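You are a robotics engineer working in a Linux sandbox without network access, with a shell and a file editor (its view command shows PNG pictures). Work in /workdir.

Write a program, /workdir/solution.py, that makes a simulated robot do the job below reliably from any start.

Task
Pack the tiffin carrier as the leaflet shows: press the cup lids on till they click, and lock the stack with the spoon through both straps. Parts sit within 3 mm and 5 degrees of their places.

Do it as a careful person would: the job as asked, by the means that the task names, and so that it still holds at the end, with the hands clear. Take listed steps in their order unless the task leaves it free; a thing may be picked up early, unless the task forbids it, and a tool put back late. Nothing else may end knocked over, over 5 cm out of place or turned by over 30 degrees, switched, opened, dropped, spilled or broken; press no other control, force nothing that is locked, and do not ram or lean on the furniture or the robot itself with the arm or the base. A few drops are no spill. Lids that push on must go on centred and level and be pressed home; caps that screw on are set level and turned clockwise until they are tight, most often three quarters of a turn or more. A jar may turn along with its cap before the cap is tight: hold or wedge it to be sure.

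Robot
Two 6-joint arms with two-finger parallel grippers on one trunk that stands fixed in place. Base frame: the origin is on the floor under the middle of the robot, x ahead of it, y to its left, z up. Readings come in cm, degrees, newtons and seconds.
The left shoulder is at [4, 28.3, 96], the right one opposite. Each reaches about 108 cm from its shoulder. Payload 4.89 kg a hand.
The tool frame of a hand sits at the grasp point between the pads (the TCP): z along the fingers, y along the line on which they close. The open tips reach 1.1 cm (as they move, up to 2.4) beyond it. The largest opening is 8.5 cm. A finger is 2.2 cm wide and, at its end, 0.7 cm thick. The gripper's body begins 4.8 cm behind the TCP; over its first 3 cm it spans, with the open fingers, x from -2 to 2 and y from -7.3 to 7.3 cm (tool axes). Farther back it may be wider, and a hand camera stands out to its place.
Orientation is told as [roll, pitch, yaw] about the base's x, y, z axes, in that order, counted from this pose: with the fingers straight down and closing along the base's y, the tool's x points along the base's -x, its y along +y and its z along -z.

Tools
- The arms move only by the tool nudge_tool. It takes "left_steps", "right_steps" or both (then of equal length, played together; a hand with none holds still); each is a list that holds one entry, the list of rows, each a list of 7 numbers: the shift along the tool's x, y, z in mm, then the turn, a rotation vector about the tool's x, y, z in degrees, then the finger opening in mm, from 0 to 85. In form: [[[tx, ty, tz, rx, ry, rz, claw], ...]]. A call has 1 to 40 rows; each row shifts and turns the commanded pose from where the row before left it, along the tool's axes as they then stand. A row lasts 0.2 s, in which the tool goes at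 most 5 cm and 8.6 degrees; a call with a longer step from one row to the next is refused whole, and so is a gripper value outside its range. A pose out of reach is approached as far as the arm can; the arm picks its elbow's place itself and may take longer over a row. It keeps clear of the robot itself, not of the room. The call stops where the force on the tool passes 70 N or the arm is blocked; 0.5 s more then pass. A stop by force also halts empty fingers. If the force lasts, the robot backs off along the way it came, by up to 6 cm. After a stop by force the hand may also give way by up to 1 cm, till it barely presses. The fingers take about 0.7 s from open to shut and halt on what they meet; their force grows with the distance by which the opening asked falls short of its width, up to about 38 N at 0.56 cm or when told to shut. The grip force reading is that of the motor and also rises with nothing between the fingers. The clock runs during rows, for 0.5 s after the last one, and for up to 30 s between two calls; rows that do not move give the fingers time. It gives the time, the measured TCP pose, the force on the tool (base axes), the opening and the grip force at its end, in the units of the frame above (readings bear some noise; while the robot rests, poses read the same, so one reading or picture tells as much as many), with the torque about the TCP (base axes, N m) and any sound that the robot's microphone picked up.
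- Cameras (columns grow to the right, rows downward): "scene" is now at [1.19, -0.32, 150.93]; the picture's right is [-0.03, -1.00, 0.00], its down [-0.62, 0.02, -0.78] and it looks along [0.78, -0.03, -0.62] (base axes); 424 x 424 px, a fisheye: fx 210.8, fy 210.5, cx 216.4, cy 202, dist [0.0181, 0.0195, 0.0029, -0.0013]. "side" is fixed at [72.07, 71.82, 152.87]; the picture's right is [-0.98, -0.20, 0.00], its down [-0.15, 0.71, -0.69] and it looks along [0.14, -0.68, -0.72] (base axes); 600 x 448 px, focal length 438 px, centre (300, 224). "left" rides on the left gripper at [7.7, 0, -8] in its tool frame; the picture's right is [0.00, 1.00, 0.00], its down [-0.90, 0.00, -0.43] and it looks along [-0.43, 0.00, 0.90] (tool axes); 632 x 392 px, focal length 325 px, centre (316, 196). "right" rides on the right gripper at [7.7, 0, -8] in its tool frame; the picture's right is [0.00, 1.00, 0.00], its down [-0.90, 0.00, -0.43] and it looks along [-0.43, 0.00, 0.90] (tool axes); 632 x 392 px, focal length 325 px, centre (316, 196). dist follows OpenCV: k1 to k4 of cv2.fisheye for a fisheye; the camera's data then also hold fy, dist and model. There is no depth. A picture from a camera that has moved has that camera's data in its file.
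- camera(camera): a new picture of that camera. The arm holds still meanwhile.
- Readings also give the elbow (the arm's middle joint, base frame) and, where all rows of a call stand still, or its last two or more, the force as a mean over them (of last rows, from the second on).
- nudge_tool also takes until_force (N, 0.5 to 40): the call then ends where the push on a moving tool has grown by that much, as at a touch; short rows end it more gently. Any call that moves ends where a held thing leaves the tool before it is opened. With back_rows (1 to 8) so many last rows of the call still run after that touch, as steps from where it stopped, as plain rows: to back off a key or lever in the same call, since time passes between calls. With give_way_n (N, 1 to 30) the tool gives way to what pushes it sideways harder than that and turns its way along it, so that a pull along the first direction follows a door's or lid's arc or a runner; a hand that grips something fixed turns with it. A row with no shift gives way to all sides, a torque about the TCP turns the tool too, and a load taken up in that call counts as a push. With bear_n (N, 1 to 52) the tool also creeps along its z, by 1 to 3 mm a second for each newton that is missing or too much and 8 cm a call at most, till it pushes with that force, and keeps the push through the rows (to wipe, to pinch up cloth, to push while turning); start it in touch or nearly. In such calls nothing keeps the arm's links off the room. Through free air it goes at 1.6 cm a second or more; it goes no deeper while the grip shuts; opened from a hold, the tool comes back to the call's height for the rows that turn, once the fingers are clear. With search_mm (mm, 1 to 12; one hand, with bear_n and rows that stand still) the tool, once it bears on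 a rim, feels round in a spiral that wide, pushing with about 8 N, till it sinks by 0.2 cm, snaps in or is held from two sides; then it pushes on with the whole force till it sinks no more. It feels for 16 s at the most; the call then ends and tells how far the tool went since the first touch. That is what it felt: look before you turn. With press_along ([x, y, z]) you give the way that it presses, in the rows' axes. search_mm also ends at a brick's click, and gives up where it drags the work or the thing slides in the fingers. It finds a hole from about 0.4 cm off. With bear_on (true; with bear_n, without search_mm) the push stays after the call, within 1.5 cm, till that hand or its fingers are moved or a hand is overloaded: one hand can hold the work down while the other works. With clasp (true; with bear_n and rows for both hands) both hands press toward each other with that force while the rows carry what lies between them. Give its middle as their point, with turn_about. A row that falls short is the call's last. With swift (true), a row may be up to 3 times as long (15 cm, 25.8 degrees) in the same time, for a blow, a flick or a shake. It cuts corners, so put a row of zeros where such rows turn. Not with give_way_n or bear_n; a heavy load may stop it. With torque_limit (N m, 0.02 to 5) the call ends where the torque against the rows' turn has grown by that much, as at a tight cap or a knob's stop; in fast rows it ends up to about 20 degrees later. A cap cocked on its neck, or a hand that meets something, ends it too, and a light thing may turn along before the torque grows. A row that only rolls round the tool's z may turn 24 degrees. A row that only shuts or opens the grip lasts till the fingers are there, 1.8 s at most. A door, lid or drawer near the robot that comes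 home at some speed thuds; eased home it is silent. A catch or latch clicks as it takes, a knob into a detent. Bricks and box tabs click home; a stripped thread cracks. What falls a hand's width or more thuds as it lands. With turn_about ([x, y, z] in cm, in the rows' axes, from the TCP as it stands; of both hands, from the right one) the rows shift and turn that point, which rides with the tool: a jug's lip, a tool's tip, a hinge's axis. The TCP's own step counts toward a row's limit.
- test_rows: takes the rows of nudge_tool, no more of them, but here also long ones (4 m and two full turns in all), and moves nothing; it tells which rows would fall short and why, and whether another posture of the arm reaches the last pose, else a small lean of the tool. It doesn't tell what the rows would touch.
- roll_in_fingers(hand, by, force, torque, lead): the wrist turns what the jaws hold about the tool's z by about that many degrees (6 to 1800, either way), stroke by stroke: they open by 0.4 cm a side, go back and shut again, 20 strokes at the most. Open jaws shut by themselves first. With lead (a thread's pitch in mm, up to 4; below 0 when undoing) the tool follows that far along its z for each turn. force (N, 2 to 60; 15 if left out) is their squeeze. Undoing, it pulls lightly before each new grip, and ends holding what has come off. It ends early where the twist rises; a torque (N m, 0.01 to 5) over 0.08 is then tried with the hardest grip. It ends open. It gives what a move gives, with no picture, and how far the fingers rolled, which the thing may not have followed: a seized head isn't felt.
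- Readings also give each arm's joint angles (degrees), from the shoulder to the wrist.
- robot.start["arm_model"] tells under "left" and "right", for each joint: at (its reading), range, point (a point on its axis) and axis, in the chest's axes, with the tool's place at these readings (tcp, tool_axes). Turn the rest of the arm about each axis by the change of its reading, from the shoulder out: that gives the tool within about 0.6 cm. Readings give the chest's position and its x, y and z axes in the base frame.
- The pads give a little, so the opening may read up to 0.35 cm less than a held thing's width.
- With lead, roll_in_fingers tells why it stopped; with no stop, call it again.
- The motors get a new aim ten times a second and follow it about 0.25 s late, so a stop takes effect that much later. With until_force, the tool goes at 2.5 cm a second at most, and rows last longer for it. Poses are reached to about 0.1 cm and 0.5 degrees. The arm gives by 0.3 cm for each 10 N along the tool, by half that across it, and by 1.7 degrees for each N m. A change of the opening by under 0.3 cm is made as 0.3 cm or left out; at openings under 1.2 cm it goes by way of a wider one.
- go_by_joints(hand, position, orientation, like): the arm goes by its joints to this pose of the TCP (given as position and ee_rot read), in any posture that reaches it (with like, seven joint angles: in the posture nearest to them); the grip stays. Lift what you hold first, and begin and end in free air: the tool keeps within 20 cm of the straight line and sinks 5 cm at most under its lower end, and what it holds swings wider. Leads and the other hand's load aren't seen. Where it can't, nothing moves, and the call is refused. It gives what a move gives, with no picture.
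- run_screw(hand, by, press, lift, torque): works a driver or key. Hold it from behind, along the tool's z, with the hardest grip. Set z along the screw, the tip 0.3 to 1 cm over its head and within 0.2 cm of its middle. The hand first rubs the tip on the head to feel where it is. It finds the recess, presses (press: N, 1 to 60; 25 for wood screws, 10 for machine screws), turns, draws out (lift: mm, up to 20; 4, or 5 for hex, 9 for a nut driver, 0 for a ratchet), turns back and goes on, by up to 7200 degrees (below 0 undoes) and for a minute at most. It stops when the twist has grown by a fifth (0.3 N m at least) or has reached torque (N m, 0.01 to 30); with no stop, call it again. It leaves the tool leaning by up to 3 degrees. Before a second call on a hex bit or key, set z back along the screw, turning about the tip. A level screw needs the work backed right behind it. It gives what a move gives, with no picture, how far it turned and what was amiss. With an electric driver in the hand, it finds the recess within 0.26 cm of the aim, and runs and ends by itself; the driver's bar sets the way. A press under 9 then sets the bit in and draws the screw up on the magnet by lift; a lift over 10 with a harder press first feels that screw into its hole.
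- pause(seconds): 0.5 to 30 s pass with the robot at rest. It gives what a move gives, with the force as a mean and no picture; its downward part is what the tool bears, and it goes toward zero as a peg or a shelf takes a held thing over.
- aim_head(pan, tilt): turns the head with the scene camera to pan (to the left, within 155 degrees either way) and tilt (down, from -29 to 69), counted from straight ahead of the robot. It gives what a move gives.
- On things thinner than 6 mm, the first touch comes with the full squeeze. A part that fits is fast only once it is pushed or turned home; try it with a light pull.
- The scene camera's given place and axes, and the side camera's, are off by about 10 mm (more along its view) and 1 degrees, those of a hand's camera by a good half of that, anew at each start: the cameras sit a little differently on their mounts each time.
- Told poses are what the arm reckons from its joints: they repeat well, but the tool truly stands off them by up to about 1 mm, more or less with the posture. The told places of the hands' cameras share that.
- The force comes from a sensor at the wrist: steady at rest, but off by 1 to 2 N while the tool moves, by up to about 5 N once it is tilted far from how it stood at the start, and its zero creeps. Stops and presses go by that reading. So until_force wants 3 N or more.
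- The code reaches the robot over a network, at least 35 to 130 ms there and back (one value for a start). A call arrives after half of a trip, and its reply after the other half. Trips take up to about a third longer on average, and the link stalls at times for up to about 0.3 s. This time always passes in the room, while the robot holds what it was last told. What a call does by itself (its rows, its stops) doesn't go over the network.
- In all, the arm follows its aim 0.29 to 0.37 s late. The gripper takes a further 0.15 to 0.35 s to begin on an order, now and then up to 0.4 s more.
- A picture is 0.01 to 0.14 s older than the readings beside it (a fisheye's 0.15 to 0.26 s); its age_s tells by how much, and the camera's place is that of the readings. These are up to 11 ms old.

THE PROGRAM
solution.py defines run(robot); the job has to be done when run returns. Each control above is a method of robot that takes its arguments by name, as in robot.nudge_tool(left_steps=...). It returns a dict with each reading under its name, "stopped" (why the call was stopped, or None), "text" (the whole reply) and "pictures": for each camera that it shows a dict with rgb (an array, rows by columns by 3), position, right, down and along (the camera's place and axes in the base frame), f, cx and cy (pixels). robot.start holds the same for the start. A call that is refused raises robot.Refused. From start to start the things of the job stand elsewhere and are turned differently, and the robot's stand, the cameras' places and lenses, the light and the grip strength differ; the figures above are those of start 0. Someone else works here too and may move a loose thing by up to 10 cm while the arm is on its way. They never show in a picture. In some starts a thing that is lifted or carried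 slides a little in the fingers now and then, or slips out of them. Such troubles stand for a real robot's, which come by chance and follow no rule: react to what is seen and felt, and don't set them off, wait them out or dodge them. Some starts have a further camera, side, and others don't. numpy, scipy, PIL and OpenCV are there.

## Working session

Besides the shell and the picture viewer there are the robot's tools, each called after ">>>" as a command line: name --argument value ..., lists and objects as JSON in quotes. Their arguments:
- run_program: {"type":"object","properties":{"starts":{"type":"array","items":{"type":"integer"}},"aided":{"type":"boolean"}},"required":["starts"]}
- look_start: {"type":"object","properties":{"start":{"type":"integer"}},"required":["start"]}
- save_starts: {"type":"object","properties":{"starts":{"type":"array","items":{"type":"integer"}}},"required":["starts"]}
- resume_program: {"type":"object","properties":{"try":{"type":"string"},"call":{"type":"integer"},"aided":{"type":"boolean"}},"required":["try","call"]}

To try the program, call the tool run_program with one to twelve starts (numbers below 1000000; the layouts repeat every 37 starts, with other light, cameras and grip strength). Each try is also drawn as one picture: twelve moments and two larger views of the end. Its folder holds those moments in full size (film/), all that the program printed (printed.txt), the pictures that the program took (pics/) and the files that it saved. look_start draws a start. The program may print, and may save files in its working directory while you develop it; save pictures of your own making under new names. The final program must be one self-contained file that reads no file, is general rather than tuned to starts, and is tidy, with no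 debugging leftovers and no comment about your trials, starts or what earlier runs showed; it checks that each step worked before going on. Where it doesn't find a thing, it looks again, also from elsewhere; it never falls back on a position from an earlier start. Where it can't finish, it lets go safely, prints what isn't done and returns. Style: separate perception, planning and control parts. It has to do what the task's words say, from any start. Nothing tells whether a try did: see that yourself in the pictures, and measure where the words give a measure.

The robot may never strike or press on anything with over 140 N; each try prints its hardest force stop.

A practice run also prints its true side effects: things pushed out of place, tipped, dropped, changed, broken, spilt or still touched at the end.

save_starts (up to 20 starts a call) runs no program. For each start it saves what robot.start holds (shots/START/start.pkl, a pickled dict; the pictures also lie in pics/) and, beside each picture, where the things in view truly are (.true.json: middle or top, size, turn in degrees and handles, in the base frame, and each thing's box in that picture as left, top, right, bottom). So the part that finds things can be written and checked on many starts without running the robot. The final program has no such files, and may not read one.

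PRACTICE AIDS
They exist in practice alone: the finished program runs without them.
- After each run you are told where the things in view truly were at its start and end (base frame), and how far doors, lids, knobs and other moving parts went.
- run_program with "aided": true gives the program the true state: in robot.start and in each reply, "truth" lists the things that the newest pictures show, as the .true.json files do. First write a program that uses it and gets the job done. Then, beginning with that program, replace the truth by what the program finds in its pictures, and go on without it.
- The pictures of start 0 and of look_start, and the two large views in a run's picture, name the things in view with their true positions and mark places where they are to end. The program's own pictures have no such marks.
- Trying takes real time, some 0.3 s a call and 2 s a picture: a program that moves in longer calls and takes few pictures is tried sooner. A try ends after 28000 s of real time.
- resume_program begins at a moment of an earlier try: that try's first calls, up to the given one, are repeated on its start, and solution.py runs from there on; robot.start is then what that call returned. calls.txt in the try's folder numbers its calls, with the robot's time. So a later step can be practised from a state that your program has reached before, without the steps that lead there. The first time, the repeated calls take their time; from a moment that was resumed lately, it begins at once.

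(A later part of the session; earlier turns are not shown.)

```bash
cd /workdir && cat src/p1_geometry.py | sed -n 1,119p; grep -n "DUMPLING" src/p2* src/p4*; sed -n '/^class Grip/,/^SEATINGS/p' src/p4_planning.py | head -90
```

```text
"""Pack the tiffin carrier as its leaflet shows and lock it with the spoon.

The file has six parts: geometry, models of the things and of the robot, perception, planning,
control, and the job that ties them together. Lengths are in cm, angles in degrees, forces in
newtons. A pose is a 4 x 4 matrix.
"""
import contextlib
import functools
import itertools
from dataclasses import dataclass, field, replace

import cv2
import numpy as np
from scipy.spatial.transform import Rotation

# ======================================================================================
# Geometry
# ======================================================================================

X, Y, UP = np.eye(3)
FINGERS_DOWN = np.diag([-1.0, 1.0, -1.0])


def norm(v):
    return np.linalg.norm(v, axis=-1)


def unit(v):
    v = np.asarray(v, float)
    return v / (norm(v)[..., None] + 1e-12)


def heading(angle):
    """Level unit vector(s) at this angle from x."""
    a = np.radians(angle)
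    return np.stack([np.cos(a), np.sin(a), np.zeros_like(a)], -1)


def bearing(v):
    return np.degrees(np.arctan2(v[1], v[0]))


def wrapped(angle, period=360):
    return (angle + period / 2) % period - period / 2


def angle_between(a, b):
    return np.degrees(np.arccos(np.clip(unit(a) @ unit(b), -1, 1)))


def rotation(vector):
    return Rotation.from_rotvec(vector, degrees=True).as_matrix()


def rotation_vector(matrix):
    return Rotation.from_matrix(matrix).as_rotvec(degrees=True)


def pose(position=(0, 0, 0), axes=np.eye(3)):
    T = np.eye(4)
    T[:3, :3], T[:3, 3] = axes, position
    return T


def turned(axis, angle):
    return pose(axes=rotation(unit(axis) * angle))


def level_pose(position, yaw=0.0):
    return pose(position) @ turned(UP, yaw)


def inverse(T):
    return pose(-T[:3, :3].T @ T[:3, 3], T[:3, :3].T)


def shifted(T, offset):
    return pose(T[:3, 3] + offset, T[:3, :3])


def apply(T, points):
    return np.asarray(points, float) @ T[:3, :3].T + T[:3, 3]


def place_of(T):
    return T[:3, 3]


def yaw_of(T):
    return bearing(T[:3, 0])


def tilt_of(T):
    return angle_between(T[:3, 2], UP)


def aligned(T, axis):
    """T, turned about its origin by the least that brings its z onto the axis."""
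    swing = unit(np.cross(T[:3, 2], axis)) * angle_between(T[:3, 2], axis)
    return pose(place_of(T), rotation(swing) @ T[:3, :3])


def nudged(T, step):
    """T after a shift along and a turn about its own axes, given as six numbers."""
    return T @ pose(step[:3], rotation(step[3:]))


def step_of(T):
    return np.append(place_of(T), rotation_vector(T[:3, :3]))


def between(A, B, share):
    swing = rotation_vector(A[:3, :3].T @ B[:3, :3])
    position = (1 - share) * place_of(A) + share * place_of(B)
    return pose(position, A[:3, :3] @ rotation(share * swing))


def grid(*axes):
    return np.stack(np.meshgrid(*axes, indexing="ij"), -1)
src/p2_models.py:243:DUMPLING, HANDLE = dumpling_shape(), handle_shape()
src/p4_planning.py:25:DUMPLINGS = [Step(f"dumpling {n + 1}", DUMPLING, around(3.3, 30 + 120 * n, 6.55)) for n in range(3)]
src/p4_planning.py:31:         [Step("divider", DIVIDER, pose(6.45 * UP)), *DUMPLINGS],
src/p4_planning.py:37:SMALL_PARTS = [*[CUP, LID, DUMPLING] * 3, DIVIDER, HANDLE, SPOON]
src/p4_planning.py:80:    DUMPLING: Grip((0, 0, 0.98), 3.75, 5.8, 4.3, either_way(0, 3, 12, 16, 30), squeeze=3.68),
src/p4_planning.py:230:        return [self.seat_of(DUMPLINGS[0])[2, 3]] * (part.shape is DUMPLING)
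class Grip:
    """How a kind of part is held."""
    tips: tuple  # where the fingertips go, in the part's frame
    width: float  # of what lies between the pads
    opening: float  # of the fingers on their way to the part
    release: float  # and on their way from it
    leans: tuple  # of the hand, about the line on which the fingers close
    sways: tuple = (0,)  # of the hand, out of that line
    yaws: tuple = (0,)
    spins: tuple = tuple(range(0, 360, 10))  # turns about the part's axis that give as good a hold
    squeeze: float = 0.0  # the opening that is asked for to hold it
    near: float = 3.5  # the length of the last stretch, which runs along the part's axis
    depth: float = 0.0  # by which the fingers reach past the point given for their tips

    def styles(self, higher):
        """The tool's poses in the part's frame, before any spin."""
        for yaw, sway, lean in itertools.product(self.yaws, self.sways, self.leans):
            tips = np.add(self.tips, (higher + 0.6 * abs(np.sin(np.radians(lean)))) * UP)
            axes = turned(X, sway) @ turned(Y, lean) @ pose(axes=FINGERS_DOWN)
            yield level_pose(tips, yaw) @ axes @ pose((self.depth - fingertip(self.width)) * UP)


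def either_way(*angles):
    return tuple(sorted({sign * angle for angle in angles for sign in (1, -1)}))


def wall_grip(tin, depth):
    return Grip((5.93, 0, tin.height - depth / 2), 0.4, 2.6, 1.6, either_way(0, 12, 24, 36), yaws=(90, 270),
                depth=depth / 2)


GRIPS = {
    FRAME: Grip((6.4, 0, 16), 0.3, 3.0, 2.5, either_way(0, 15, 30), yaws=(90, 270), spins=(0, 180)),
    DEEP_TIN: wall_grip(DEEP_TIN, 2.5), BREAD_TIN: wall_grip(BREAD_TIN, 1.5), COVER: wall_grip(COVER, 1.0),
    CUP: Grip((0, 0, 1.75), 4.7, 6.4, 5.2, either_way(0, 8, 14, 28, 42), spins=tuple(range(0, 360, 5))),
    LID: Grip((0, 0, 1.05), 1.4, 3.4, 2.1, either_way(0, 8, 14, 28, 40)),
    CLOSED_CUP: Grip((0, 0, 3.6), 1.4, 2.4, 2.1, either_way(0, 8, 14)),
    DIVIDER: Grip((0, 0, 2.25), 1.25, 3.2, 2.0, either_way(0, 10, 20, 32, 45), near=6.5),
    DUMPLING: Grip((0, 0, 0.98), 3.75, 5.8, 4.3, either_way(0, 3, 12, 16, 30), squeeze=3.68),
    HANDLE: Grip((0, 0, 3.7), 1.6, 3.6, 3.0, either_way(0, 20), either_way(0, 12, 24, 36), spins=(0, 180)),
    SPOON: Grip((3.75, 0, -0.3), 1.0, 2.0, 2.0, (-22,), either_way(0, 5, 10, 15, 20), yaws=(180,), spins=(0,)),
    THREADED_SPOON: Grip((BOWL - 0.1, 0, -1.0), 3.15, 4.8, 4.4, (-26,), either_way(0, 4), yaws=(180,), spins=(0,)),
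    LYING_CUP: Grip((0.5, 0, 2.35), 4.7, 6.4, 5.8, either_way(0, 35, 45, 55), yaws=(0, 180), spins=(0,), depth=1),
    UPTURNED_CUP: Grip((0, 0, 1.6), 4.7, 6.4, 5.8, either_way(0, 35, 45, 55), depth=1),
    UPTURNED_LID: Grip((0, 0, 1.55), 4.9, 6.4, 6.4, either_way(0, 25, 48, 55, 62, 75), depth=1),
    LYING_HANDLE: Grip((2.0, 0, 1.4), 1.6, 2.8, 3.4, (0,), either_way(0, 12, 24), (90, 270), (0,), depth=0.5),
}
# The turns about its y that bring a fallen part nearer to upright, the best first. It drops the rest of the way.
RIGHTING = {LYING_CUP: [-90], UPTURNED_CUP: either_way(90), UPTURNED_LID: [140, -140, 120, -120, 108, -108],
            LYING_HANDLE: [-92, -80, -68]}


@dataclass
class Seating:
    """How a kind of part is brought down on its seat."""
    offsets: list  # in the frame's axes, tried in turn while it comes to rest too high
    too_high: float = 0.45
    rim: float = 0.0  # the height over its seat at which it may catch on the way


CROSS = [(0, 0), (0, 0.15), (0, -0.15), (0.15, 0), (-0.15, 0)]
SEATINGS = {
```

```bash
cd /workdir && sed -n '1,50p;108,345p' src/p4_planning.py
```

```text
# ======================================================================================
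# Planning
# ======================================================================================

@dataclass(eq=False)
class Step:
    """A step of the leaflet. The seat is in the frame's axes, whose x runs through both straps."""
    name: str
    shape: Shape
    seat: np.ndarray
    colour: int = 0  # of a cup: its rank among the three, from green over yellow to red
    cup: "Step" = None  # of a lid: the cup that it closes


def around(radius, angle, height):
    return pose(radius * heading(angle) + height * UP)


FOOTING = Step("frame", FRAME, pose())
CUPS = [Step(f"{name} relish", CUP, around(3.1, angle, 0.95), colour)
        for name, angle, colour in (("green", 90, 0), ("red", 210, 2), ("yellow", 330, 1))]
LIDS = [Step(f"lid of the {cup.name}", LID, cup.seat @ LID_SEAT, cup=cup) for cup in CUPS]
DUMPLINGS = [Step(f"dumpling {n + 1}", DUMPLING, around(3.3, 30 + 120 * n, 6.55)) for n in range(3)]
CROWN = Step("handle", HANDLE, pose(16.55 * UP))
LOCK = Step("spoon", SPOON, pose([2.27, 0, 16.93]))
TIERS = [[FOOTING, Step("first deep tin", DEEP_TIN, pose(0.45 * UP))],
         [*CUPS, *LIDS],
         [Step("second deep tin", DEEP_TIN, pose(5.95 * UP))],
         [Step("divider", DIVIDER, pose(6.45 * UP)), *DUMPLINGS],
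         [Step("flatbread tin", BREAD_TIN, pose(11.45 * UP))],
         [Step("cover", COVER, pose(14.55 * UP))],
         [CROWN],
         [LOCK]]
STEPS = [step for tier in TIERS for step in tier]
SMALL_PARTS = [*[CUP, LID, DUMPLING] * 3, DIVIDER, HANDLE, SPOON]
TINS = [DEEP_TIN, DEEP_TIN, BREAD_TIN, COVER]


@dataclass
class Grip:
    """How a kind of part is held."""
    tips: tuple  # where the fingertips go, in the part's frame
    width: float  # of what lies between the pads
    opening: float  # of the fingers on their way to the part
    release: float  # and on their way from it
    leans: tuple  # of the hand, about the line on which the fingers close
    sways: tuple = (0,)  # of the hand, out of that line
    yaws: tuple = (0,)

# How far short of its seat the spoon is with its tip clear of the carrier, with its tip in the far strap,
# and when fingers on its stem are sure to have met the near strap.
LINED_UP, THROUGH, PAST_TOUCH = 17.5, 2.0, 1.0
# The offsets of its tip, to the side and upward, that are tried in turn where it butts.
AIMS = [(aside, up) for aside in (0, 0.4, -0.4) for up in (0, 0.2, -0.2, 0.4, -0.4, 0.6, -0.6)]
WINDOW_PLAY = 0.15  # by which the stem is over its seat when it is in the middle of a strap's window

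WORKING_REACH = 84.0  # from the nearer arm's base to a carrier that a hand can still get into
TIGHT, AMPLE, TRANSIT = -0.1, 1.2, 2.5  # clearances: the least, enough for work, enough for speed


class Scene:
    """Where everything is."""

    def __init__(self, boards):
        self.boards = boards
        self.loose = []
        self.stack = None  # the frame, with the tins that are in it
        self.packed = {}  # the parts that lie open in the stack, by their step
        self.done = []  # the steps whose parts are covered or fixed for good
        self.askew = []  # those of them whose parts couldn't be brought within the tolerance

    @property
    def table(self):
        """A pose on the table top, midway between the boards, with y from the right one to the left."""
        right, left = (board.place for board in self.boards)
        return level_pose((right + left) / 2, bearing(left - right) - 90)

    @property
    def site(self):
        """The best pose for the frame: at the front of the gap, with its straps to the left and the right."""
        return self.table @ level_pose(-9 * X, -90)

    @property
    def overhead(self):
        """The height above which the carrier isn't met, wherever it stands."""
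        return TABLE_HEIGHT + max(FRAME.height, self.stack.shape.height if self.stack else 0) + 1.5

    @property
    def leaflet(self):
        """It stands behind the boards, and behind whatever lies loose."""
        depths = [apply(inverse(self.table), part.place)[0] + 1.5 for part in self.loose]
        return Part(LEAFLET, self.table @ pose(max([BOARD_SIZE / 2, *depths]) * X))

    def parts(self, without=None):
        everything = [*self.loose, *filter(None, [self.stack]), *self.packed.values()]
        return [part for part in everything if part is not without]

    def shape_for(self, step):
        return CLOSED_CUP if any(other.cup is step for other in self.done) else step.shape

    def waiting(self):
        """The steps whose parts aren't in the stack."""
        return [step for step in STEPS if step not in self.done and step not in self.packed]

    def missing(self):
        """The shapes of the parts that should be lying about but haven't been found."""
        shapes = [self.shape_for(step) for step in self.waiting()]
        for part in self.loose:
            shapes.remove(part.shape.kind)
        return shapes

    def candidates(self, step):
        """The parts that will do for a step, the most convenient first."""
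        if step in self.packed:
            return [self.packed[step]]
        parts = [part for part in self.loose if part.shape is self.shape_for(step)]
        if self.shape_for(step) is CUP:
            rank = sum(other.shape is CUP and other.colour < step.colour for other in self.waiting())
            return [sorted(parts, key=lambda cup: cup.redness)[min(rank, len(parts) - 1)]]
        return sorted(parts, key=lambda part: (tilt_of(part.pose) > 8, apply(inverse(self.table), part.place)[0]))

    def adopt(self, part):
        """Count a loose part as packed if it lies over a seat that is meant for it. Tells whether it does."""
        for step in self.waiting():
            if part.shape is self.shape_for(step) and not step.cup and part in self.candidates(step):
                if norm((part.place - place_of(self.seat_of(step)))[:2]) < 2.5:
                    self.remove(part)
                    self.packed[step] = part
                    return True
        return False

    def seat_of(self, step):
        if step.cup:
            return aligned(self.packed[step.cup].pose, UP) @ LID_SEAT
        return self.stack.pose @ step.seat

    def finish(self, tier):
        """From now on the tier's tin or handle counts as a part of the stack; the rest gets covered."""
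        for step, part in self.packed.items():
            if misfit(part, self.seat_of(step)) > 1:
                self.askew.append(step)
            if step.shape.radius > 6:
                self.stack.shape = joined("stack", self.stack.shape, step.shape, step.seat, period=180,
                                          rests=[0], doubts=FRAME.doubts, least_score=FRAME.least_score)
        self.done += [step for step in tier if step not in self.done]
        self.packed = {}

    def remove(self, part):
        self.loose = [other for other in self.loose if other is not part]
        self.packed = {step: other for step, other in self.packed.items() if other is not part}

    def move_stack(self, seen):
        """Stand the stack where it was seen, the same way round as before, with what lies in it."""
        old, yaw = self.stack.pose, yaw_of(self.stack.pose)
        self.stack.pose = level_pose([*seen.place[:2], TABLE_HEIGHT], yaw + wrapped(yaw_of(seen.pose) - yaw, 180))
        for part in self.packed.values():
            part.pose = self.stack.pose @ inverse(old) @ part.pose

    def in_stack(self, point):
        return self.stack is not None and norm((point - self.stack.place)[:2]) < 7

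    def opening_for(self, part):
        """How wide the fingers are on their way to a part. There is little room in the stack."""
        grip = GRIPS[part.shape]
        return grip.release + 0.3 if self.in_stack(part.place) else grip.opening

    def rest_heights(self, part):
        """The heights at which the part can be taken to lie level if it looks nearly so."""
        if not self.in_stack(part.place):
            return np.add(TABLE_HEIGHT, part.shape.rests)
        return [self.seat_of(DUMPLINGS[0])[2, 3]] * (part.shape is DUMPLING)

    def ground(self, points):
        """The height of the table or of a board under each point."""
        heights = np.full(len(points), TABLE_HEIGHT)
        for board in self.boards:
            local = apply(inverse(board.pose), points)
            heights += BOARD_THICKNESS * (abs(local[:, :2]) < board.shape.surface[:, :2].max(0)).all(1)
        return heights


class Space:
    """The room that one hand has, with what it holds, among the things of the scene."""

    def __init__(self, scene, side, without=None):
        self.scene, self.side = scene, side
        self.points = np.vstack([part.surface for part in (scene.leaflet, *scene.boards, *scene.parts(without))])

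    def clearance(self, tool, width, held=None):
        low, high = hand_boxes(round(width, 1))
        local = apply(inverse(tool), self.points)
        local[:, 1] = abs(local[:, 1])
        near = local[((local > low.min(0) - TRANSIT) & (local < high.max(0) + TRANSIT)).all(1)]
        gaps = [signed_length(np.maximum(low[:, None] - near, near - high[:, None])).min(initial=TRANSIT)]
        balls = posture(self.side, tool).wrist
        tall = self.points[self.points[:, 2] > balls[:, 2].min() - WRIST_RADIUS - TRANSIT]
        gaps.append(norm(tall - balls[:, None]).min(initial=np.inf) - WRIST_RADIUS)
        outermost = np.vstack([apply(tool, hand_corners(round(width, 1))), balls - WRIST_RADIUS * UP])
        if held:
            carried = tool @ held.pose
            local = apply(inverse(carried), self.points)
            near = local[norm(local - held.shape.height / 2 * UP) < held.shape.size + TRANSIT]
            gaps += [solid.distance(near).min(initial=TRANSIT) for solid in held.shape.solids]
            outermost = np.vstack([outermost, apply(carried, held.shape.surface[::3])])
        return min(*gaps, (outermost[:, 2] - self.scene.ground(outermost)).min())

    def least_clearance(self, corners, width, held=None, spacing=1.5, give_up=-np.inf):
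        """The clearance along a path, or minus infinity if the arm can't follow it."""
        least, allowed = np.inf, max(posture(self.side, corners[0]).strain + 0.1, 0)
        for tool in reversed(path_through(self.side, corners, spacing, 4 * spacing)):
            if posture(self.side, tool).strain > allowed:
                return -np.inf
            least = min(least, self.clearance(tool, width, held))
            if least < give_up:
                break
        return least

    def merit(self, way, width):
        """How good a way to or from a part is: clear of things, and away from the arm's limits."""
        arm = posture(self.side, way[0])
        if arm.strain > -0.3:
            return -np.inf
        clearance = self.least_clearance(way, width, give_up=TIGHT)
        if clearance < TIGHT:
            return -np.inf
        return min(clearance, AMPLE) - 0.1 * (arm.roll / 180) ** 2 - 0.02 * max(0, arm.reach - 75)


def path_through(side, corners, stride, turn):
    """Tool poses along straight legs. The hand turns about the vertical, the way its wrist allows."""
    poses = [corners[0]]
    for A, B in zip(corners, corners[1:]):
        a, b = posture(side, A), posture(side, B)
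        *_, z, w = Rotation.from_matrix(B[:3, :3] @ A[:3, :3].T).as_quat()
        expected = (b.swing - a.swing) - (b.roll - a.roll)
        twist = expected + wrapped(2 * np.degrees(np.arctan2(z, w)) - expected)
        untwisted = pose(place_of(B), rotation(-twist * UP) @ B[:3, :3])
        tilting = norm(step_of(inverse(A) @ untwisted)[3:])
        longest = max(norm(place_of(B) - place_of(A)) / stride, np.hypot(twist, tilting) / turn, 1e-3)
        for share in steps(0, 1, 1 / longest)[1:]:
            T = between(A, untwisted, share)
            poses.append(pose(place_of(T), rotation(share * twist * UP) @ T[:3, :3]))
    return poses


def within_reach(side, tool, spare):
    """The pose, drawn toward the arm's base as far as needed to leave this much reach to spare."""
    inward = unit((ARM_BASE[side] - place_of(tool)) * [1, 1, 0])
    for pull in range(40):
        if posture(side, shifted(tool, pull * inward)).reach < LONGEST_REACH - spare:
            break
    return shifted(tool, pull * inward)


def plan_route(space, start, goal, width, held):
    """Corners of a path that goes up, across at the lowest clear height, and down; or None."""
    ends = [place_of(start)[2], place_of(goal)[2]]
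    needed = [min(space.clearance(tool, width, held), AMPLE) - 0.3 for tool in (start, goal)]
    for height, spare in itertools.product(max(ends) + np.arange(0, 30, 2.5), (0.2, 4, 10)):
        tops = [within_reach(space.side, shifted(tool, (height - z) * UP) if height > z + 1 else tool, spare)
                for tool, z in zip((start, goal), ends)]
        legs = (tops, TRANSIT - 0.3), ([start, tops[0]], needed[0]), ([tops[1], goal], needed[1])
        if posture(space.side, tops[1]).strain > 0:
            continue
        if all(space.least_clearance(leg, width, held, 2.0, least) >= least for leg, least in legs):
            return [top for top, end in zip(tops, (start, goal)) if not np.allclose(top, end)] + [goal]
    return None


def plan_view(space, target, distance, roll, width, held):
    """A tool pose from which the camera sees the target, from this distance or a little more."""
    outward = bearing(target - ARM_BASE[space.side])
    hand = pose(axes=FINGERS_DOWN)
    hand = turned(UP, posture(space.side, shifted(hand, target)).swing - roll) @ hand
    changes = itertools.product(range(0, 26, 2), range(-30, 60, 3))
    for farther, swing in sorted(changes, key=lambda change: change[0] + 0.4 * abs(change[1])):
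        centred = shifted(hand, -apply(hand @ MOUNT, (distance + farther) * UP))
        tool = pose(target) @ turned(heading(outward - 90), swing) @ centred
        lowest = apply(tool, np.vstack([hand_corners(WIDE_OPEN), *([held.surface] if held else [])]))[:, 2].min()
        arm = posture(space.side, tool)
        if lowest > space.scene.overhead and arm.reach > SHORTEST_REACH + 6 and arm.strain < -0.5:
            if space.clearance(tool, width, held) >= TRANSIT:
                return tool
    return None
```

```bash
cd /workdir && cat dev/trace.py dev/exp_close.sh dev/data2.py dev/dropd.py dev/stop4.py; sed -n '/^def dumpling_shape/,/^def /p;/^def divider_shape/,/^def /p' src/p2_models.py
```

```text
# ---- dev only
import time as _t, traceback as _tb, contextlib as _cl, pickle as _pk
np.set_printoptions(precision=2,suppress=True,linewidth=220)
_NAMES={'frame':'tiffin frame','stack':'tiffin frame','spoon':'locking spoon','threaded spoon':'locking spoon','lid':'relish cup lid','cover':'tiffin cover','divider':'tiffin divider','dumpling':'fried dumpling','deep tin':'deep tiffin tin','flatbread tin':'flatbread tin','cup':'relish cup','closed cup':'relish cup','handle':'tiffin handle','lying cup':'relish cup','upturned cup':'relish cup','upturned lid':'relish cup lid','lying handle':'tiffin handle'}
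_SHAPES={v.name:v for v in list(globals().values()) if isinstance(v,Shape)}
_RESUME=None; _RESUMES={}
class _Rec:
    def __init__(s,robot):
        s._r=robot; s.start=robot.start; s.Refused=robot.Refused; s.log=[('start',{},robot.start)]; s.truth=robot.start.get('truth') or []; s.t0=_t.time(); s.time=0
    def __getattr__(s,n):
        f=getattr(s._r,n)
        def g(**kw):
            r=f(**kw); s.time=r.get('time_s',s.time)
            if r.get('truth') and n=='camera': s.truth=r['truth']
            q=dict(r); q['pictures']={k:{**p,'rgb':None} for k,p in r.get('pictures',{}).items()}
            s.log.append((n,kw,q))
            if r.get('stopped') and 'by as much as was asked' not in r['stopped'] or r.get('heard'): _say('   REPLY',(r.get('stopped') or '')[:130],r.get('heard',''))
            return r
        return g
def _say(*a): print(f'[{len(_R.log)-1}]',*a,flush=True)
def _true(part,truth=None):
    c=[t for t in (truth or _R.truth) if t['name']==_NAMES.get(part.shape.name)]
    if not c: return None
    t=min(c,key=lambda t:norm(np.array(t['centre'])-part.middle)); c=np.array(t['centre'],float); c[2]-=t['size'][2]/2
    if 'spoon' in part.shape.name: c[2]+=.5
    if part.shape is DIVIDER: c=c-1.35*heading(t['yaw']+90)
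    return c,t['yaw'],t['tilt']
def _err(part):
    t=_true(part); s=f'{part.shape.name} s{part.score:.2f} tilt {tilt_of(part.pose):.1f}'
    if t is None or norm(part.place-t[0])>4: return s+f' at {part.place}'
    per=part.shape.period or (180 if part.shape.name=='stack' else 0)
    return s+f'/{t[2]} err {part.place-t[0]}'+(f' yaw {wrapped(yaw_of(part.pose)-t[1],per):.1f}' if per else '')
def _wrap(cls,name,before=None,after=None):
    f=getattr(cls,name,None)
    if f is None: return
    def g(s,*a,**k):
        m=before(s,*a,**k) if before else None
        r=f(s,*a,**k)
        if after: after(s,r,m,*a,**k)
        return r
    setattr(cls,name,g)
def _state(j):
    sc=j.scene; P=lambda p:(p.shape.name,p.pose.tolist(),float(p.score),float(p.redness))
    _S.append((len(_R.log)-1,dict(boards=[b.pose.tolist() for b in sc.boards],loose=[P(p) for p in sc.loose],stack=sc.stack and sc.stack.pose.tolist(),packed={s.name:P(p) for s,p in sc.packed.items()},done=[s.name for s in sc.done],
        arms={k:(a.lens.correction.tolist(),a.lens.told_mount.tolist(),a.bias.tolist(),float(a.claw)) for k,a in j.arms.items()},ready=j.ready,busy=j.busy.side),{k:(a.lens.correction,0) for k,a in j.arms.items()}))
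    _pk.dump((_R.log,_S),open('log2.pkl','wb'))
def _restore(j,r,m,robot):
    global _J; _J=j
    d=_RESUME
    if not d: return
    ST={s.name:s for s in STEPS}; P=lambda t:Part(_SHAPES[t[0]],np.array(t[1]),t[2],t[3])
    j.scene=sc=Scene([Part(b,np.array(T)) for b,T in zip(BOARDS,d['boards'])]); sc.loose=[P(t) for t in d['loose']]; j.origin=sc.table
    sc.done=[ST[n] for n in d['done']]; sc.packed={ST[n]:P(t) for n,t in d['packed'].items()}
    if d['stack']:
        sc.stack=Part(FRAME,np.array(d['stack']))
        for s in sc.done[1:]:
            if s.shape.radius>6: sc.stack.shape=joined('stack',sc.stack.shape,s.shape,s.seat,period=180,rests=[0],doubts=FRAME.doubts,least_score=FRAME.least_score)
    for k,(c,z,b,claw) in d['arms'].items():
        a=j.arms[k]; a.lens.correction,a.bias,a.claw=np.array(c),np.array(b),claw; a.read(robot.start); a.lens.told_mount,a.lens.count=(np.array(z) if z else MOUNT),100
    j.ready,j.busy=d['ready'],j.arms[d['busy']]
_S=[]
def _insp(j,r,m,*a):
    sc=j.scene; t0=_true(sc.stack)
    for st,p in sc.packed.items():
        e=inverse(sc.stack.pose@st.seat)@p.pose; t=_true(p); tr=''
        if t and t0:
            F=level_pose(t0[0],yaw_of(sc.stack.pose)+wrapped(t0[1]-yaw_of(sc.stack.pose),180)); tr=f'true {apply(inverse(F@st.seat),t[0])} {t[2]}'
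        _say(f'  SEAT {st.name} s{p.score:.2f} off {place_of(e)} tilt {tilt_of(e):.1f} yaw {wrapped(yaw_of(e),p.shape.period or .001):.1f} misfit {misfit(p,sc.seat_of(st)):.2f}',tr)
_wrap(Job,'__init__',after=_restore)
_wrap(Job,'survey',after=lambda j,r,m:_RESUME or _say('survey missing',[s.name for s in j.scene.missing()],[round(float(b.score),2) for b in j.scene.boards],'\n   ',{k:step_of(a.lens.correction) for k,a in j.arms.items()},'\n   ',' '.join(f'{p.shape.name}:{p.score:.2f}/{tilt_of(p.pose):.0f}' for p in j.scene.loose)))
_wrap(Job,'grasp',before=lambda j,p,plan:_say(f'PICK {p.shape.name} {p.place} {plan.side} slant {180-tilt_of(plan.grasp):.0f} merit {plan.merit:.2f} t={_t.time()-_R.t0:.0f} sim={_R.time:.0f}'))
_wrap(Job,'follow',after=lambda j,r,m,p,v,*a:_say('   follow',len(v),r,_err(p),_RAW[0]) if len(v)==2 or not r else None)
_fit=fit
def fit(part,views,freedom,*a,**k):
    r=_fit(part,views,freedom,*a,**k)
    if list(freedom[:3])==[1,1,.3]: _say('   stack',len(views),_err(r))
    elif list(freedom[:3])==[2,2,.1] or (part.shape.name!='stack' and len(views)==3 and freedom[2]==2 and k=={} and len(a)==2): _RAW[0]=f'raw s{r.score:.2f} z {r.place[2]:.2f} t {tilt_of(r.pose):.1f}'
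    return r
_RAW=['']
_wrap(Job,'find_stack',after=lambda j,r,m:_say('FOUND STACK',_err(j.scene.stack or j.scene.loose[-1])))
_wrap(Arm,'feel',after=lambda a,r,m,c,f,s:s==.07 and _say('   thread hit',r,f'short {a.short_of(_J.scene.seat_of(LOCK)):.2f}',(a.place-place_of(c[0])),'tip',apply(inverse(_J.scene.seat_of(LOCK))@a.pose@a.held.pose,TIP*X)[1:],'F',a.force))
_complete,_survey=Job.complete,Job.survey
Job.complete=lambda j,t:None if t[-1] in j.scene.done else _complete(j,t)
Job.survey=lambda j:None if j.scene else _survey(j)
_wrap(Arm,'look',before=lambda a:a.held and a.held.pose.copy(),after=lambda a,v,m:a.held and _say('   held',_err(v.held),'moved',step_of(a.held.pose@inverse(m))))
_wrap(Arm,'lower',after=lambda a,r,m,goal,*k:_say(f'   lowered {r:.2f} miss {a.place-place_of(goal)} F {a.force} w {a.width}'))
_wrap(Job,'inspect',after=_insp)
_wrap(Job,'take_stock',after=lambda j,r,m:(_state(j),_say('  stock')))
_wrap(Job,'look_over',before=lambda j,spot,t:_say('look over',spot,[s.name for s in j.scene.missing()]),after=lambda j,r,m,*a:_say('   now missing',[s.name for s in j.scene.missing()],_err(j.scene.loose[-1]) if j.scene.loose else ''))
_run=run
def run(robot):
    global _R,_RESUME
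    _R=_Rec(robot); t=robot.start.get('time_s',1e9)
    if _RESUMES and t>0: _RESUME=_RESUMES[min(_RESUMES,key=lambda k:abs(k-t))]
    with open('out.txt','w') as f, _cl.redirect_stdout(f):
        try: _run(_R)
        except Exception: print(_tb.format_exc())
        _say(f'END t={_t.time()-_R.t0:.0f} cpu={_t.process_time():.0f} sim={_R.time:.0f}')
    _pk.dump((_R.log,_S),open('log2.pkl','wb'))
    print(''.join(l for l in open('out.txt') if l.startswith(('Setback','Stopped','The ','Traceback')))[-600:])
#!/bin/bash
cat > /workdir/solution.py <<E
def run(robot):
    def send(*claws):
        r=robot.nudge_tool(right_steps=[[[0,0,0,0,0,0,10*c] for c in claws]])
        return f"{r['right_gripper_width']:.2f}/{r['right_grip_force']:.1f}{'*' if r['stopped'] else ''}"
    v=$1
    for k in range(${2:-20}):
        out=[send(c) for c in v]+[send(v[-1],v[-1])]
        send(5.8 if k%2==0 else 4.8)
        print(k,' '.join(out))
E
exec(open('/workdir/dev/data.py').read())
def load2(run):
    """views of a traced run, with the lenses as they were calibrated"""
    log,S=pickle.load(open(run+'/log2.pkl','rb')); lens={k:Lens() for k in ARM_BASE}
    for k in lens: lens[k].correction=S[-1][2][k][0] if S else np.eye(4)
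    for n,kw,r in log:
        if 'right_position' in r: last=r
        if n=='camera' and kw['camera'] in lens:
            k=kw['camera']; lens[k].note(r['pictures'][k],pose(last[k+'_position'],Rotation.from_euler('xyz',last[k+'_ee_rot'],degrees=True).as_matrix()@FINGERS_DOWN))
    files=sorted(f for f in glob.glob(run+'/pics/*.png') if not f.split('/')[-1].startswith('000'))
    files.sort(key=lambda f:int(f.split('/')[-1].split('_')[0])); idx=[i for i,(n,kw,r) in enumerate(log) if n=='camera']; F=dict(zip(idx,files[-len(idx):]))
    def view(i):
        n,kw,r=log[i]; k=kw['camera']; last=next(q for _,_,q in log[i::-1] if 'right_position' in q)
        p=dict(r['pictures'][k]); p['rgb']=cv2.imread(F[i])[:,:,::-1]; assert k in F[i]
        v=View(p,lens[k],last[k+'_gripper_width']); v.index=i; v.side=k; v.file=F[i]; v.truth=[true_part(t) for t in r.get('truth') or [] if t['name'] in SH]; return v
    return log,S,idx,view
SHAPES={v.name:v for v in list(globals().values()) if isinstance(v,Shape)}
ST={s.name:s for s in STEPS}
def scene_at(S,call):
    d=[s[1] for s in S if s[0]<=call][-1]; P=lambda t:Part(SHAPES[t[0]],np.array(t[1]),t[2],t[3])
    sc=Scene([Part(b,np.array(T)) for b,T in zip(BOARDS,d['boards'])]); sc.loose=[P(t) for t in d['loose']]; sc.frame_missing=False
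    sc.done=[ST[n] for n in d['done']]; sc.packed={ST[n]:P(t) for n,t in d['packed'].items()}
    if d['stack']:
        sc.stack=Part(FRAME,np.array(d['stack']))
        for s in sc.done[1:]:
            if s.shape.radius>6: sc.stack.shape=joined('stack',sc.stack.shape,s.shape,s.seat,period=180,rests=[0],doubts=FRAME.doubts,least_score=FRAME.least_score)
    return sc
_DR=[0]
def _dropd(j,r,m,arm,*a):
    if arm.held and arm.held.shape is DUMPLING:
        _DR[0]+=1
        if _DR[0] in (1,3):
            for c in (45.,36.6): j.robot.nudge_tool(**{arm.side+'_steps':[[[0,0,0,0,0,0,c]]*3]})
_wrap(Job,'enter',after=_dropd)
_MAXSTOCK=7
_N=[0]
def _cnt(j,r,m):
    _N[0]+=1
    if _N[0]>=_MAXSTOCK: raise Unfinished('dev stop')
_MAXSTOCK=6
_wrap(Job,'take_stock',after=_cnt)
def divider_shape():
    edges, solids = [circle(0.6, 3.6, 12), outline(2 * UP, 3.6 * UP, 0.63, 0.4)], [Ring(0, 0.63, 0, 3.6)]
    for angle, y in itertools.product((90, 210, 330), (-0.12, 0.12)):
        side = polyline([(0.7, y, 2), (5.65, y, 2), (5.65, y, 0), (0.7, y, 0)])
        edges.append(moved(turned(UP, angle), side))
    solids += [Box((0, -0.12, 0), (5.65, 0.12, 2), turned(UP, angle)) for angle in (90, 210, 330)]
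    return Shape("divider", edges, solids, period=120, leans=[20], hangs=[-50, -40, 40, 50], least_score=0.4)


def dumpling_shape():
def dumpling_shape():
    edges = [edge(np.tile(1.8 * UP, (40, 1)), heading(np.arange(40) * 9.0), 2.0)]
    solids = [Ring(0, 0.7, 0, 3.6), Ring(0, 1.5, 0.65, 2.95), Ring(0, 1.85, 1.3, 2.3)]
    return Shape("dumpling", edges, solids, patch=circle(0.7, 3.6), food=True)


def frame_shape():
```

```bash
cd /workdir && cat dev/t_dump.py; ls runs | tail -30; OMP_NUM_THREADS=1 python3 dev/t_dump.py 064 2>&1 | tail -45 | cut -c1-200
```

```text
import pickle,glob,sys,numpy as np
rows=[]
for run in sorted(glob.glob('/workdir/runs/0[345]*_start*')):
    try: log,S=pickle.load(open(run+'/log2.pkl','rb'))
    except Exception: continue
    seq=[];
    def flush():
        global seq
        if len(seq)>3:
            gf=[s[2] for s in seq[2:]]; w=[s[1] for s in seq[2:]]; left=[s[0] for s in seq if s[3]]
            rows.append((run.split('/')[-1],seq[0][0],min(gf),np.median(gf),min(w),left,seq))
        seq=[]
    for i,(n,kw,r) in enumerate(log):
        if n=='nudge_tool':
            s='right' if 'right_steps' in kw else 'left'; c=kw[s+'_steps'][0][-1][6]
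            if abs(c-36.7)<.15: seq.append((i,r[s+'_gripper_width'],r[s+'_grip_force'],'left the tool' in (r['stopped'] or ''),r.get('heard','')))
            else: flush()
print(len(rows)); 
print('min gf pct',np.percentile([r[2] for r in rows],[0,5,10,25,50,75,100])); print('med gf',np.percentile([r[3] for r in rows],[0,5,10,25,50,75,100]))
for r in rows:
    if r[5] or r[2]<.35: print(r[0],r[1],r[5],' '.join(f"{'*' if s[3] else ''}{s[1]:.2f}/{s[2]:.1f}{'!' if s[4] else ''}" for s in r[6]))
056_start114
056_start115
056_start116
056_start117
056_start118
056_start119
056_start120
056_start121
056_start122
056_start123
057_start122
058_start112
059_start112
060_start112
061_start122
062_start112
063_start112
064_start124
064_start125
064_start126
064_start127
064_start128
064_start129
064_start130
064_start131
064_start132
064_start133
064_start134
064_start135
065_start112
047_start21 406 [407] 4.64/0.1 *3.76/1.7 3.72/0.7 3.76/0.8 3.72/0.4 3.76/0.8 3.72/0.8 3.72/1.2 3.72/0.9 3.76/1.5 3.72/1.1 3.72/1.2
047_start24 495 [499] 3.68/1.9 3.68/0.7 3.68/1.2 3.68/1.2 *3.68/0.9 3.68/0.4 3.68/0.7 3.68/0.3 3.68/0.5 3.68/0.9 3.68/0.8 3.68/0.8 3.68/0.9
047_start26 455 [455] *4.65/0.2 3.72/1.5 3.72/1.2 3.72/1.8 3.72/1.4 3.72/1.2 3.72/0.9 3.72/1.0 3.72/1.3 3.72/1.6
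047_start27 492 [] 3.67/0.9 3.67/1.3 3.67/0.5 3.67/0.5 3.67/0.8 3.67/0.9 3.67/0.4 3.67/0.8 3.67/0.3 3.67/0.8 3.67/1.1
047_start28 691 [691] *3.72/0.1 3.72/0.6 3.72/1.0 3.72/0.5 3.72/0.7 3.72/0.7 3.72/0.5 3.72/0.4 3.72/1.0 3.72/0.6 3.72/0.2
047_start43 448 [449] 4.25/0.1 *3.74/0.5 3.74/1.1 3.74/0.0 3.74/0.3 3.74/0.9 3.74/0.2 3.74/0.7 3.74/0.6 3.74/0.7 3.74/0.4 3.74/0.4
047_start43 511 [511] *4.64/0.1 3.71/0.6 3.71/0.9 3.71/1.1 3.67/0.7 3.67/0.3 3.67/0.6 3.67/0.7 3.67/0.7 3.67/0.4 3.67/0.3
047_start46 483 [] 3.67/1.4 3.67/0.8 3.67/0.8 3.67/0.8 3.67/0.7 3.67/0.9 3.67/0.2 3.67/0.7 3.67/0.8 3.67/1.1 3.67/0.9
048_start24 436 [] 3.68/1.4 3.68/0.7 3.68/1.1 3.68/1.3 3.68/1.1 3.68/0.3 3.68/1.3 3.68/1.0 3.68/1.2 3.68/0.9 3.68/0.8 3.68/1.2
048_start28 530 [] 3.67/0.7 3.67/0.9 3.67/0.8 3.67/0.5 3.67/0.8 3.67/1.2 3.67/0.6 3.67/0.7 3.67/0.1 3.67/0.5 3.67/0.8
048_start31 431 [432] 4.44/1.7 *3.74/1.0 3.74/0.0 3.74/0.8 3.74/0.1 3.74/0.7 3.74/0.2 3.74/0.5 3.74/0.2 3.74/1.3 3.74/0.4 3.74/0.6
048_start31 494 [494] *3.71/0.0 3.74/0.6 3.74/0.4 3.74/0.5 3.74/0.1 3.74/0.1 3.74/0.3 3.74/0.1 3.74/0.6 3.74/0.7 3.74/0.9
048_start32 463 [464] 4.59/0.2 *3.74/0.9 3.74/0.7 3.74/0.7 3.74/0.5 3.74/0.7 3.74/0.8 3.74/0.6 3.74/1.3 3.74/0.8 3.74/0.7
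048_start33 424 [425, 426] 3.64/0.0 *4.28/2.1 *4.63/0.0 3.68/1.6 3.68/0.2 3.68/0.8 3.68/0.3 3.68/0.9 3.68/1.0 3.68/0.3 3.68/0.9 3.68/1.2 3.68/0.8 3.68/0.3
048_start35 376 [377] 4.60/0.3 *3.72/2.0 3.67/1.4 3.67/0.7 3.67/0.7 3.67/0.7 3.67/0.5 3.67/0.6 3.67/0.4 3.67/0.7 3.67/0.8 3.67/1.2
048_start35 435 [447] 3.72/1.3 3.72/1.0 3.72/1.9 3.72/1.5 3.72/0.9 3.72/0.9 3.72/1.1 3.72/0.9 3.72/1.5 3.72/1.6 *3.72/2.0 3.67/0.8 3.72/1.8 3.67/0.5 3.67/0.8 3.72/1.7
048_start61 402 [] 3.70/0.6 3.70/0.9 3.70/1.2 3.70/0.2 3.70/0.6 3.70/0.8 3.70/0.5 3.70/1.2 3.70/0.6 3.70/1.0 3.70/1.1 3.70/0.7
048_start61 466 [467] 4.03/0.2 *3.76/0.6 3.76/0.8 3.76/0.5 3.76/0.7 3.76/0.4 3.76/0.5 3.76/0.4 3.76/0.2 3.76/0.2 3.76/0.7 3.76/0.8
051_start103 407 [] 3.72/1.0 3.72/1.1 3.67/0.3 3.67/0.9 3.67/0.8 3.67/0.8 3.67/0.8 3.67/0.6 3.67/1.6 3.67/1.1 3.67/1.3
051_start103 470 [470] *3.67/0.6 3.67/0.4 3.67/0.2 3.67/0.6 3.67/0.8 3.67/0.1 3.67/0.2
051_start103 507 [] 3.67/0.8 3.67/0.9 3.67/0.2 3.67/1.2 3.67/1.3 3.67/0.6 3.67/0.4 3.67/0.3 3.67/0.8 3.67/1.0 3.67/1.2 3.67/0.8
051_start106 380 [380] *3.96/2.3 3.72/1.4 3.72/1.5 3.72/1.3 3.72/1.1 3.72/1.3 3.72/0.7 3.72/1.3 3.72/1.4 3.72/0.9 3.72/0.7 3.72/0.8
051_start106 412 [412] *4.40/1.5 3.60/1.8 3.60/1.5 3.60/2.0 3.60/1.9 3.60/2.2 3.60/2.0 3.60/1.6 3.60/1.7 3.60/1.9 3.60/1.8
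051_start107 407 [408] 4.16/0.1 *3.76/3.2 3.72/0.7 3.72/0.9 3.72/0.5 3.72/0.8 3.72/1.1 3.72/0.4 3.72/0.5 3.72/0.4 3.72/0.9 3.72/0.8
051_start107 438 [439] 3.97/0.1 *3.72/0.0 3.72/0.0 3.72/0.0 3.72/0.0 3.72/0.0 3.72/0.1 3.72/0.1 3.72/0.1 3.72/0.0 3.72/0.1
051_start108 413 [414] 3.77/0.8 *4.05/0.1 3.71/0.8 3.71/0.8 3.71/1.1 3.71/1.1 3.71/0.2 3.71/0.3 3.71/1.1 3.71/0.9 3.71/1.2 3.71/0.9
051_start108 445 [446] 4.11/1.7 *3.77/0.2 3.77/0.7 3.77/0.7 3.77/0.3 3.77/0.8 3.77/0.9 3.77/0.9 3.77/0.2 3.77/0.6 3.77/0.3
051_start110 387 [] 3.73/0.6 3.73/1.4 3.67/1.4 3.67/0.5 3.67/1.2 3.67/0.9 3.67/0.8 3.67/0.8 3.67/0.3 3.67/0.7 3.67/1.5 3.67/0.9
051_start111 465 [466] 3.29/12.9 *3.72/0.6 3.72/1.4 3.72/1.6 3.72/0.2 3.72/0.5 3.72/0.5 3.72/0.6 3.72/0.6 3.72/0.4 3.72/0.4
053_start109 48 [61] 3.67/0.5 3.67/0.8 3.67/0.8 3.67/0.6 3.67/1.1 3.67/1.1 3.67/0.6 3.67/1.0 3.67/1.3 3.67/1.1 3.67/0.8 *3.67/1.3 3.67/0.8
056_start112 394 [395] 3.12/10.6 *3.72/0.3 3.72/1.2 3.72/0.4 3.72/0.7 3.72/0.9 3.72/0.4 3.72/0.6 3.72/1.0 3.72/0.6 3.72/0.7 3.72/0.4
056_start112 457 [458] 3.69/0.1 *3.72/0.8 3.69/0.9 3.69/0.7 3.69/0.3 3.69/0.1 3.69/0.5 3.69/0.4 3.69/0.7 3.69/0.3 3.69/0.5
056_start113 375 [] 3.69/1.2 3.69/1.4 3.69/0.9 3.69/1.1 3.69/1.0 3.69/0.7 3.69/0.3 3.69/1.1 3.69/0.7 3.69/1.3 3.69/0.5 3.69/0.9
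056_start113 407 [407] *4.55/1.6 3.72/1.1 3.72/0.9 3.72/0.4 3.72/0.7 3.72/0.9 3.72/0.4 3.72/0.8 3.72/0.6 3.72/0.5 3.72/0.5
056_start115 467 [468] 3.60/0.0 *4.58/0.0 3.71/0.8 3.67/1.0 3.67/1.0 3.67/1.1 3.67/1.0 3.67/1.0 3.67/0.2 3.67/0.4 3.67/0.8 3.67/0.5
056_start116 440 [441] 3.25/14.2 *3.72/0.1 3.76/0.5 3.76/0.0 3.76/0.4 3.76/0.5 3.76/0.8 3.76/0.3 3.76/0.2 3.76/0.1 3.76/0.7
056_start117 398 [411] 3.67/1.1 3.67/1.3 3.67/1.2 3.67/1.2 3.67/1.0 3.67/1.6 3.67/1.0 3.67/0.9 3.67/1.2 3.67/1.0 3.67/1.4 *3.67/1.5 3.67/1.0
056_start118 445 [446] 3.71/0.1 *3.71/0.0 3.71/0.7 3.71/0.0 3.71/0.0 3.71/0.2 3.71/0.0 3.71/0.3 3.71/0.1 3.71/0.0 3.71/0.1 3.71/0.1
056_start119 382 [383] 3.66/0.3 *3.85/5.5 3.74/0.8 3.74/1.0 3.74/1.2 3.74/1.1 3.74/0.8 3.74/1.7 3.74/1.0 3.74/1.0 3.74/1.6 3.74/0.8
056_start119 446 [447] 3.48/2.4 *3.77/6.1 3.74/1.0 3.74/0.5 3.74/1.3 3.74/0.7 3.74/1.3 3.74/0.9 3.74/0.9 3.74/0.3 3.74/1.3
056_start120 435 [435] *3.68/0.4 3.68/0.7 3.68/0.6 3.68/0.7 3.68/0.5 3.68/0.4 3.68/0.5 3.68/0.8 3.68/0.7 3.68/0.8 3.68/1.0
056_start120 466 [467] 4.64/0.6 *4.28/1.6 3.72/0.6 3.72/0.8 3.72/0.7 3.72/1.0 3.72/0.6 3.72/0.6 3.72/0.5 3.72/0.5 3.72/0.9 3.72/0.9 3.72/0.4
056_start121 421 [422] 3.68/14.8 *3.71/0.1 3.78/0.5 3.78/0.5 3.78/0.7 3.78/0.2 3.78/0.4 3.78/1.0 3.78/0.2 3.78/0.6 3.78/0.2
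056_start123 381 [] 3.68/1.2 3.68/0.9 3.68/0.9 3.68/0.7 3.68/0.8 3.68/0.7 3.68/0.2 3.68/1.2 3.68/0.8 3.68/0.9 3.68/1.0 3.68/0.9
057_start122 70 [78] 3.72/1.4 3.67/1.2 3.67/1.0 3.67/0.8 3.67/0.9 3.67/1.0 3.67/1.1 *3.65/0.0 3.65/0.0 3.65/0.1 3.67/1.9 3.65/0.4 3.65/0.0 3.65/0.0 3.65/0.0 3.65/0.1 3.65/0.1 3.65/0.1 3.65/0.1
```

```bash
cd /workdir && sed -n '98,107p;345,490p' src/p4_planning.py
```

```text
    too_high: float = 0.45
    rim: float = 0.0  # the height over its seat at which it may catch on the way


CROSS = [(0, 0), (0, 0.15), (0, -0.15), (0.15, 0), (-0.15, 0)]
SEATINGS = {
    **dict.fromkeys(TINS, Seating(CROSS, 0.3)), LID: Seating(CROSS),
    DIVIDER: Seating([(0, 0), *(r * heading(a)[:2] for r in (0.16, 0.3) for a in (30, 150, 270))], rim=5.5),
    HANDLE: Seating([(x, y) for y in (0, 0.25, -0.25) for x in (0, 0.1, -0.1, 0.2, -0.2)], rim=1.95),
}

def way_to(scene, shape, target, grasp):
    """Tool poses for a part at the target pose: in free air, near, and at the part."""
    inside, last = scene.in_stack(place_of(target)), GRIPS[shape].near
    rise = max(scene.overhead - place_of(target)[2], last + 1) if inside else last + 5.5
    axis = target[:3, 2] if tilt_of(target) < 60 and shape.kind is shape and not inside else UP
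    if shape is LYING_HANDLE:  # one finger reaches through it
        axis = -(target @ grasp)[:3, 2]
    near = shifted(target @ grasp, last * axis)
    if inside and shape.radius > 3:
        outer = shifted(near, (rise - last) * UP)
    else:
        outer = near @ pose((last - rise) / max(abs(near[:3, 2] @ axis), 0.5) * UP)
    return [outer, near, target @ grasp]


def threading_pose(seat, held, short, aside, up):
    """The tool's pose with the held spoon this far short of its seat and its tip aimed this far off.

    The spoon swings about the point that lies in the near strap when the tip is at the far one.
    """
    span = 12.8
    swing = pose(axes=rotation(np.degrees([0, up, -aside]) / span))
    return seat @ pose([short + TIP + span, 0, WINDOW_PLAY]) @ swing @ pose(-(TIP + span) * X) @ inverse(held.pose)


@dataclass
class Transfer:
    side: str
    grasp: np.ndarray  # the tool in the part's frame
    turn: float  # of the part on its seat, by which it doesn't look any different
    merit: float


def turns_of(shape):
    return range(0, 360, shape.period) if shape.period else GRIPS[shape].spins


def slant_of(grasp):
    return 180 - tilt_of(grasp)


def joint_merit(take, put, grasp):
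    """Of a transfer, given the merits of the ways at its two ends."""
    return min(take, put) + 0.2 * (take + put) - 0.01 * slant_of(grasp)


def plan_transfer(scene, sides, part, target, turns=None):
    """The best way for one of the arms to take the part and to put it at the target; or None."""
    for higher in (0, 0.2, 0.4):
        plans = transfers(scene, sides, part, target, turns or turns_of(part.shape), higher)
        if plans:
            return max(plans, key=lambda plan: plan.merit)
    return None


def transfers(scene, sides, part, target, turns, higher):
    """The better ways that can be gone with the part held this much higher than is best."""
    grip, plans = GRIPS[part.shape], []
    for side in sorted(sides, key=lambda side: norm(part.place - ARM_BASE[side])):
        space = Space(scene, side, without=part)
        for style in sorted(grip.styles(higher), key=slant_of):
            def merits(where, width):
                for spin in grip.spins:
                    yield space.merit(way_to(scene, part.shape, where, turned(UP, spin) @ style), width)

            if any(plan.merit > joint_merit(AMPLE, AMPLE, style) for plan in plans):
                break
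            ends = (part.pose, scene.opening_for(part)), (target, grip.release)
            if all(any(merit > -np.inf for merit in merits(*end)) for end in ends):
                takes, puts = (dict(zip(grip.spins, merits(*end))) for end in ends)
                for spin, turn in itertools.product(grip.spins, turns):
                    merit = joint_merit(takes[spin], puts.get((spin + turn) % 360, -np.inf), style)
                    plans.append(Transfer(side, turned(UP, spin) @ style, turn, merit))
        if any(plan.merit > 0 for plan in plans):
            break
    return [plan for plan in plans if plan.merit > -np.inf]


def plan_turn(scene, side, held, target):
    """The best turn on its seat for a part that is already held; or None."""
    space, grasp = Space(scene, side, without=held), inverse(held.pose)
    merits = {turn: space.merit(way_to(scene, held.shape, target @ turned(UP, turn), grasp),
                                GRIPS[held.shape].release) for turn in turns_of(held.shape)}
    return max((turn for turn in merits if merits[turn] > -np.inf), key=merits.get, default=None)


def plan_righting(scene, sides, part):
    """How to take a fallen part and where to let it go, turned toward upright; or None."""
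    grip, opening, spots = GRIPS[part.shape], scene.opening_for(part), free_spots(scene, part, part.pose)
    for side in sorted(sides, key=lambda side: norm(part.place - ARM_BASE[side])):
        space = Space(scene, side, without=part)

        def rated(where, grasp, width):
            return space.merit(way_to(scene, part.shape, where, grasp), width)

        takes = []
        for style in grip.styles(0):
            grasps = [turned(UP, spin) @ style for spin in grip.spins]
            takes.append((style, *max(((rated(part.pose, grasp, opening), grasp) for grasp in grasps),
                                      key=lambda take: take[0])))
        for swing in RIGHTING[part.shape]:
            tipped, plans = resting(part.shape, turned(Y, swing)), []
            for spot, (style, take, grasp) in itertools.product(spots, takes):
                if take > 0 and tilt_of(tipped @ style) > 110:
                    for target in (spot @ turned(UP, yaw) @ tipped for yaw in range(0, 360, 30)):
                        put = rated(target, style, grip.release)
                        transfer = Transfer(side, grasp, 0, min(take, put) + 0.2 * (take + put))
                        plans += [(transfer, target @ style @ inverse(grasp))] * bool(put > 0)
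            if plans:
                return max(plans, key=lambda plan: plan[0].merit)
    return None


def reach_to(point):
    return min(norm((point - base)[:2]) for base in ARM_BASE.values())


def free_spots(scene, part, wished):
    """Level poses for the part on even ground, with room round them and near the wished pose."""
    others, farthest = scene.parts(without=part), np.inf
    if part.shape is FRAME:
        farthest = max(WORKING_REACH, reach_to(place_of(scene.site)) + 1)
    elif scene.stack is None:
        others.append(Part(FRAME, scene.site))
    taken = np.vstack([other.surface[::3, :2] for other in others])
    rim = (part.shape.radius + 1) * heading(np.arange(0, 360, 30))
    ranked = []
    for spot in apply(scene.table, grid(steps(-9, 9, 1), steps(-44, 44, 1), [0]).reshape(-1, 3)):
        ground = scene.ground(spot + rim)
        room = norm(taken - spot[:2]).min(initial=np.inf) - part.shape.radius
        if np.ptp(ground) == 0 and room > 1 and reach_to(spot) < farthest:
            spot[2] = ground[0]
            ranked.append((min(room, 5) - 0.3 * norm((spot - place_of(wished))[:2]), spot))
    ranked.sort(key=lambda entry: -entry[0])
    return [level_pose(spot, yaw_of(wished)) for _, spot in ranked[:60:5]]


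def misfit(part, seat):
    """How far a part is off its seat, as a share of what is allowed."""
    error = inverse(seat) @ part.pose
    yaw = abs(wrapped(yaw_of(error), part.shape.period)) if part.shape.period else 0
    raised = abs(apply(error, part.shape.surface) - part.shape.surface)[:, 2].max()
    return max(norm(place_of(error)[:2]) / 0.3, raised / 0.5, tilt_of(error) / 5, yaw / 5)
```

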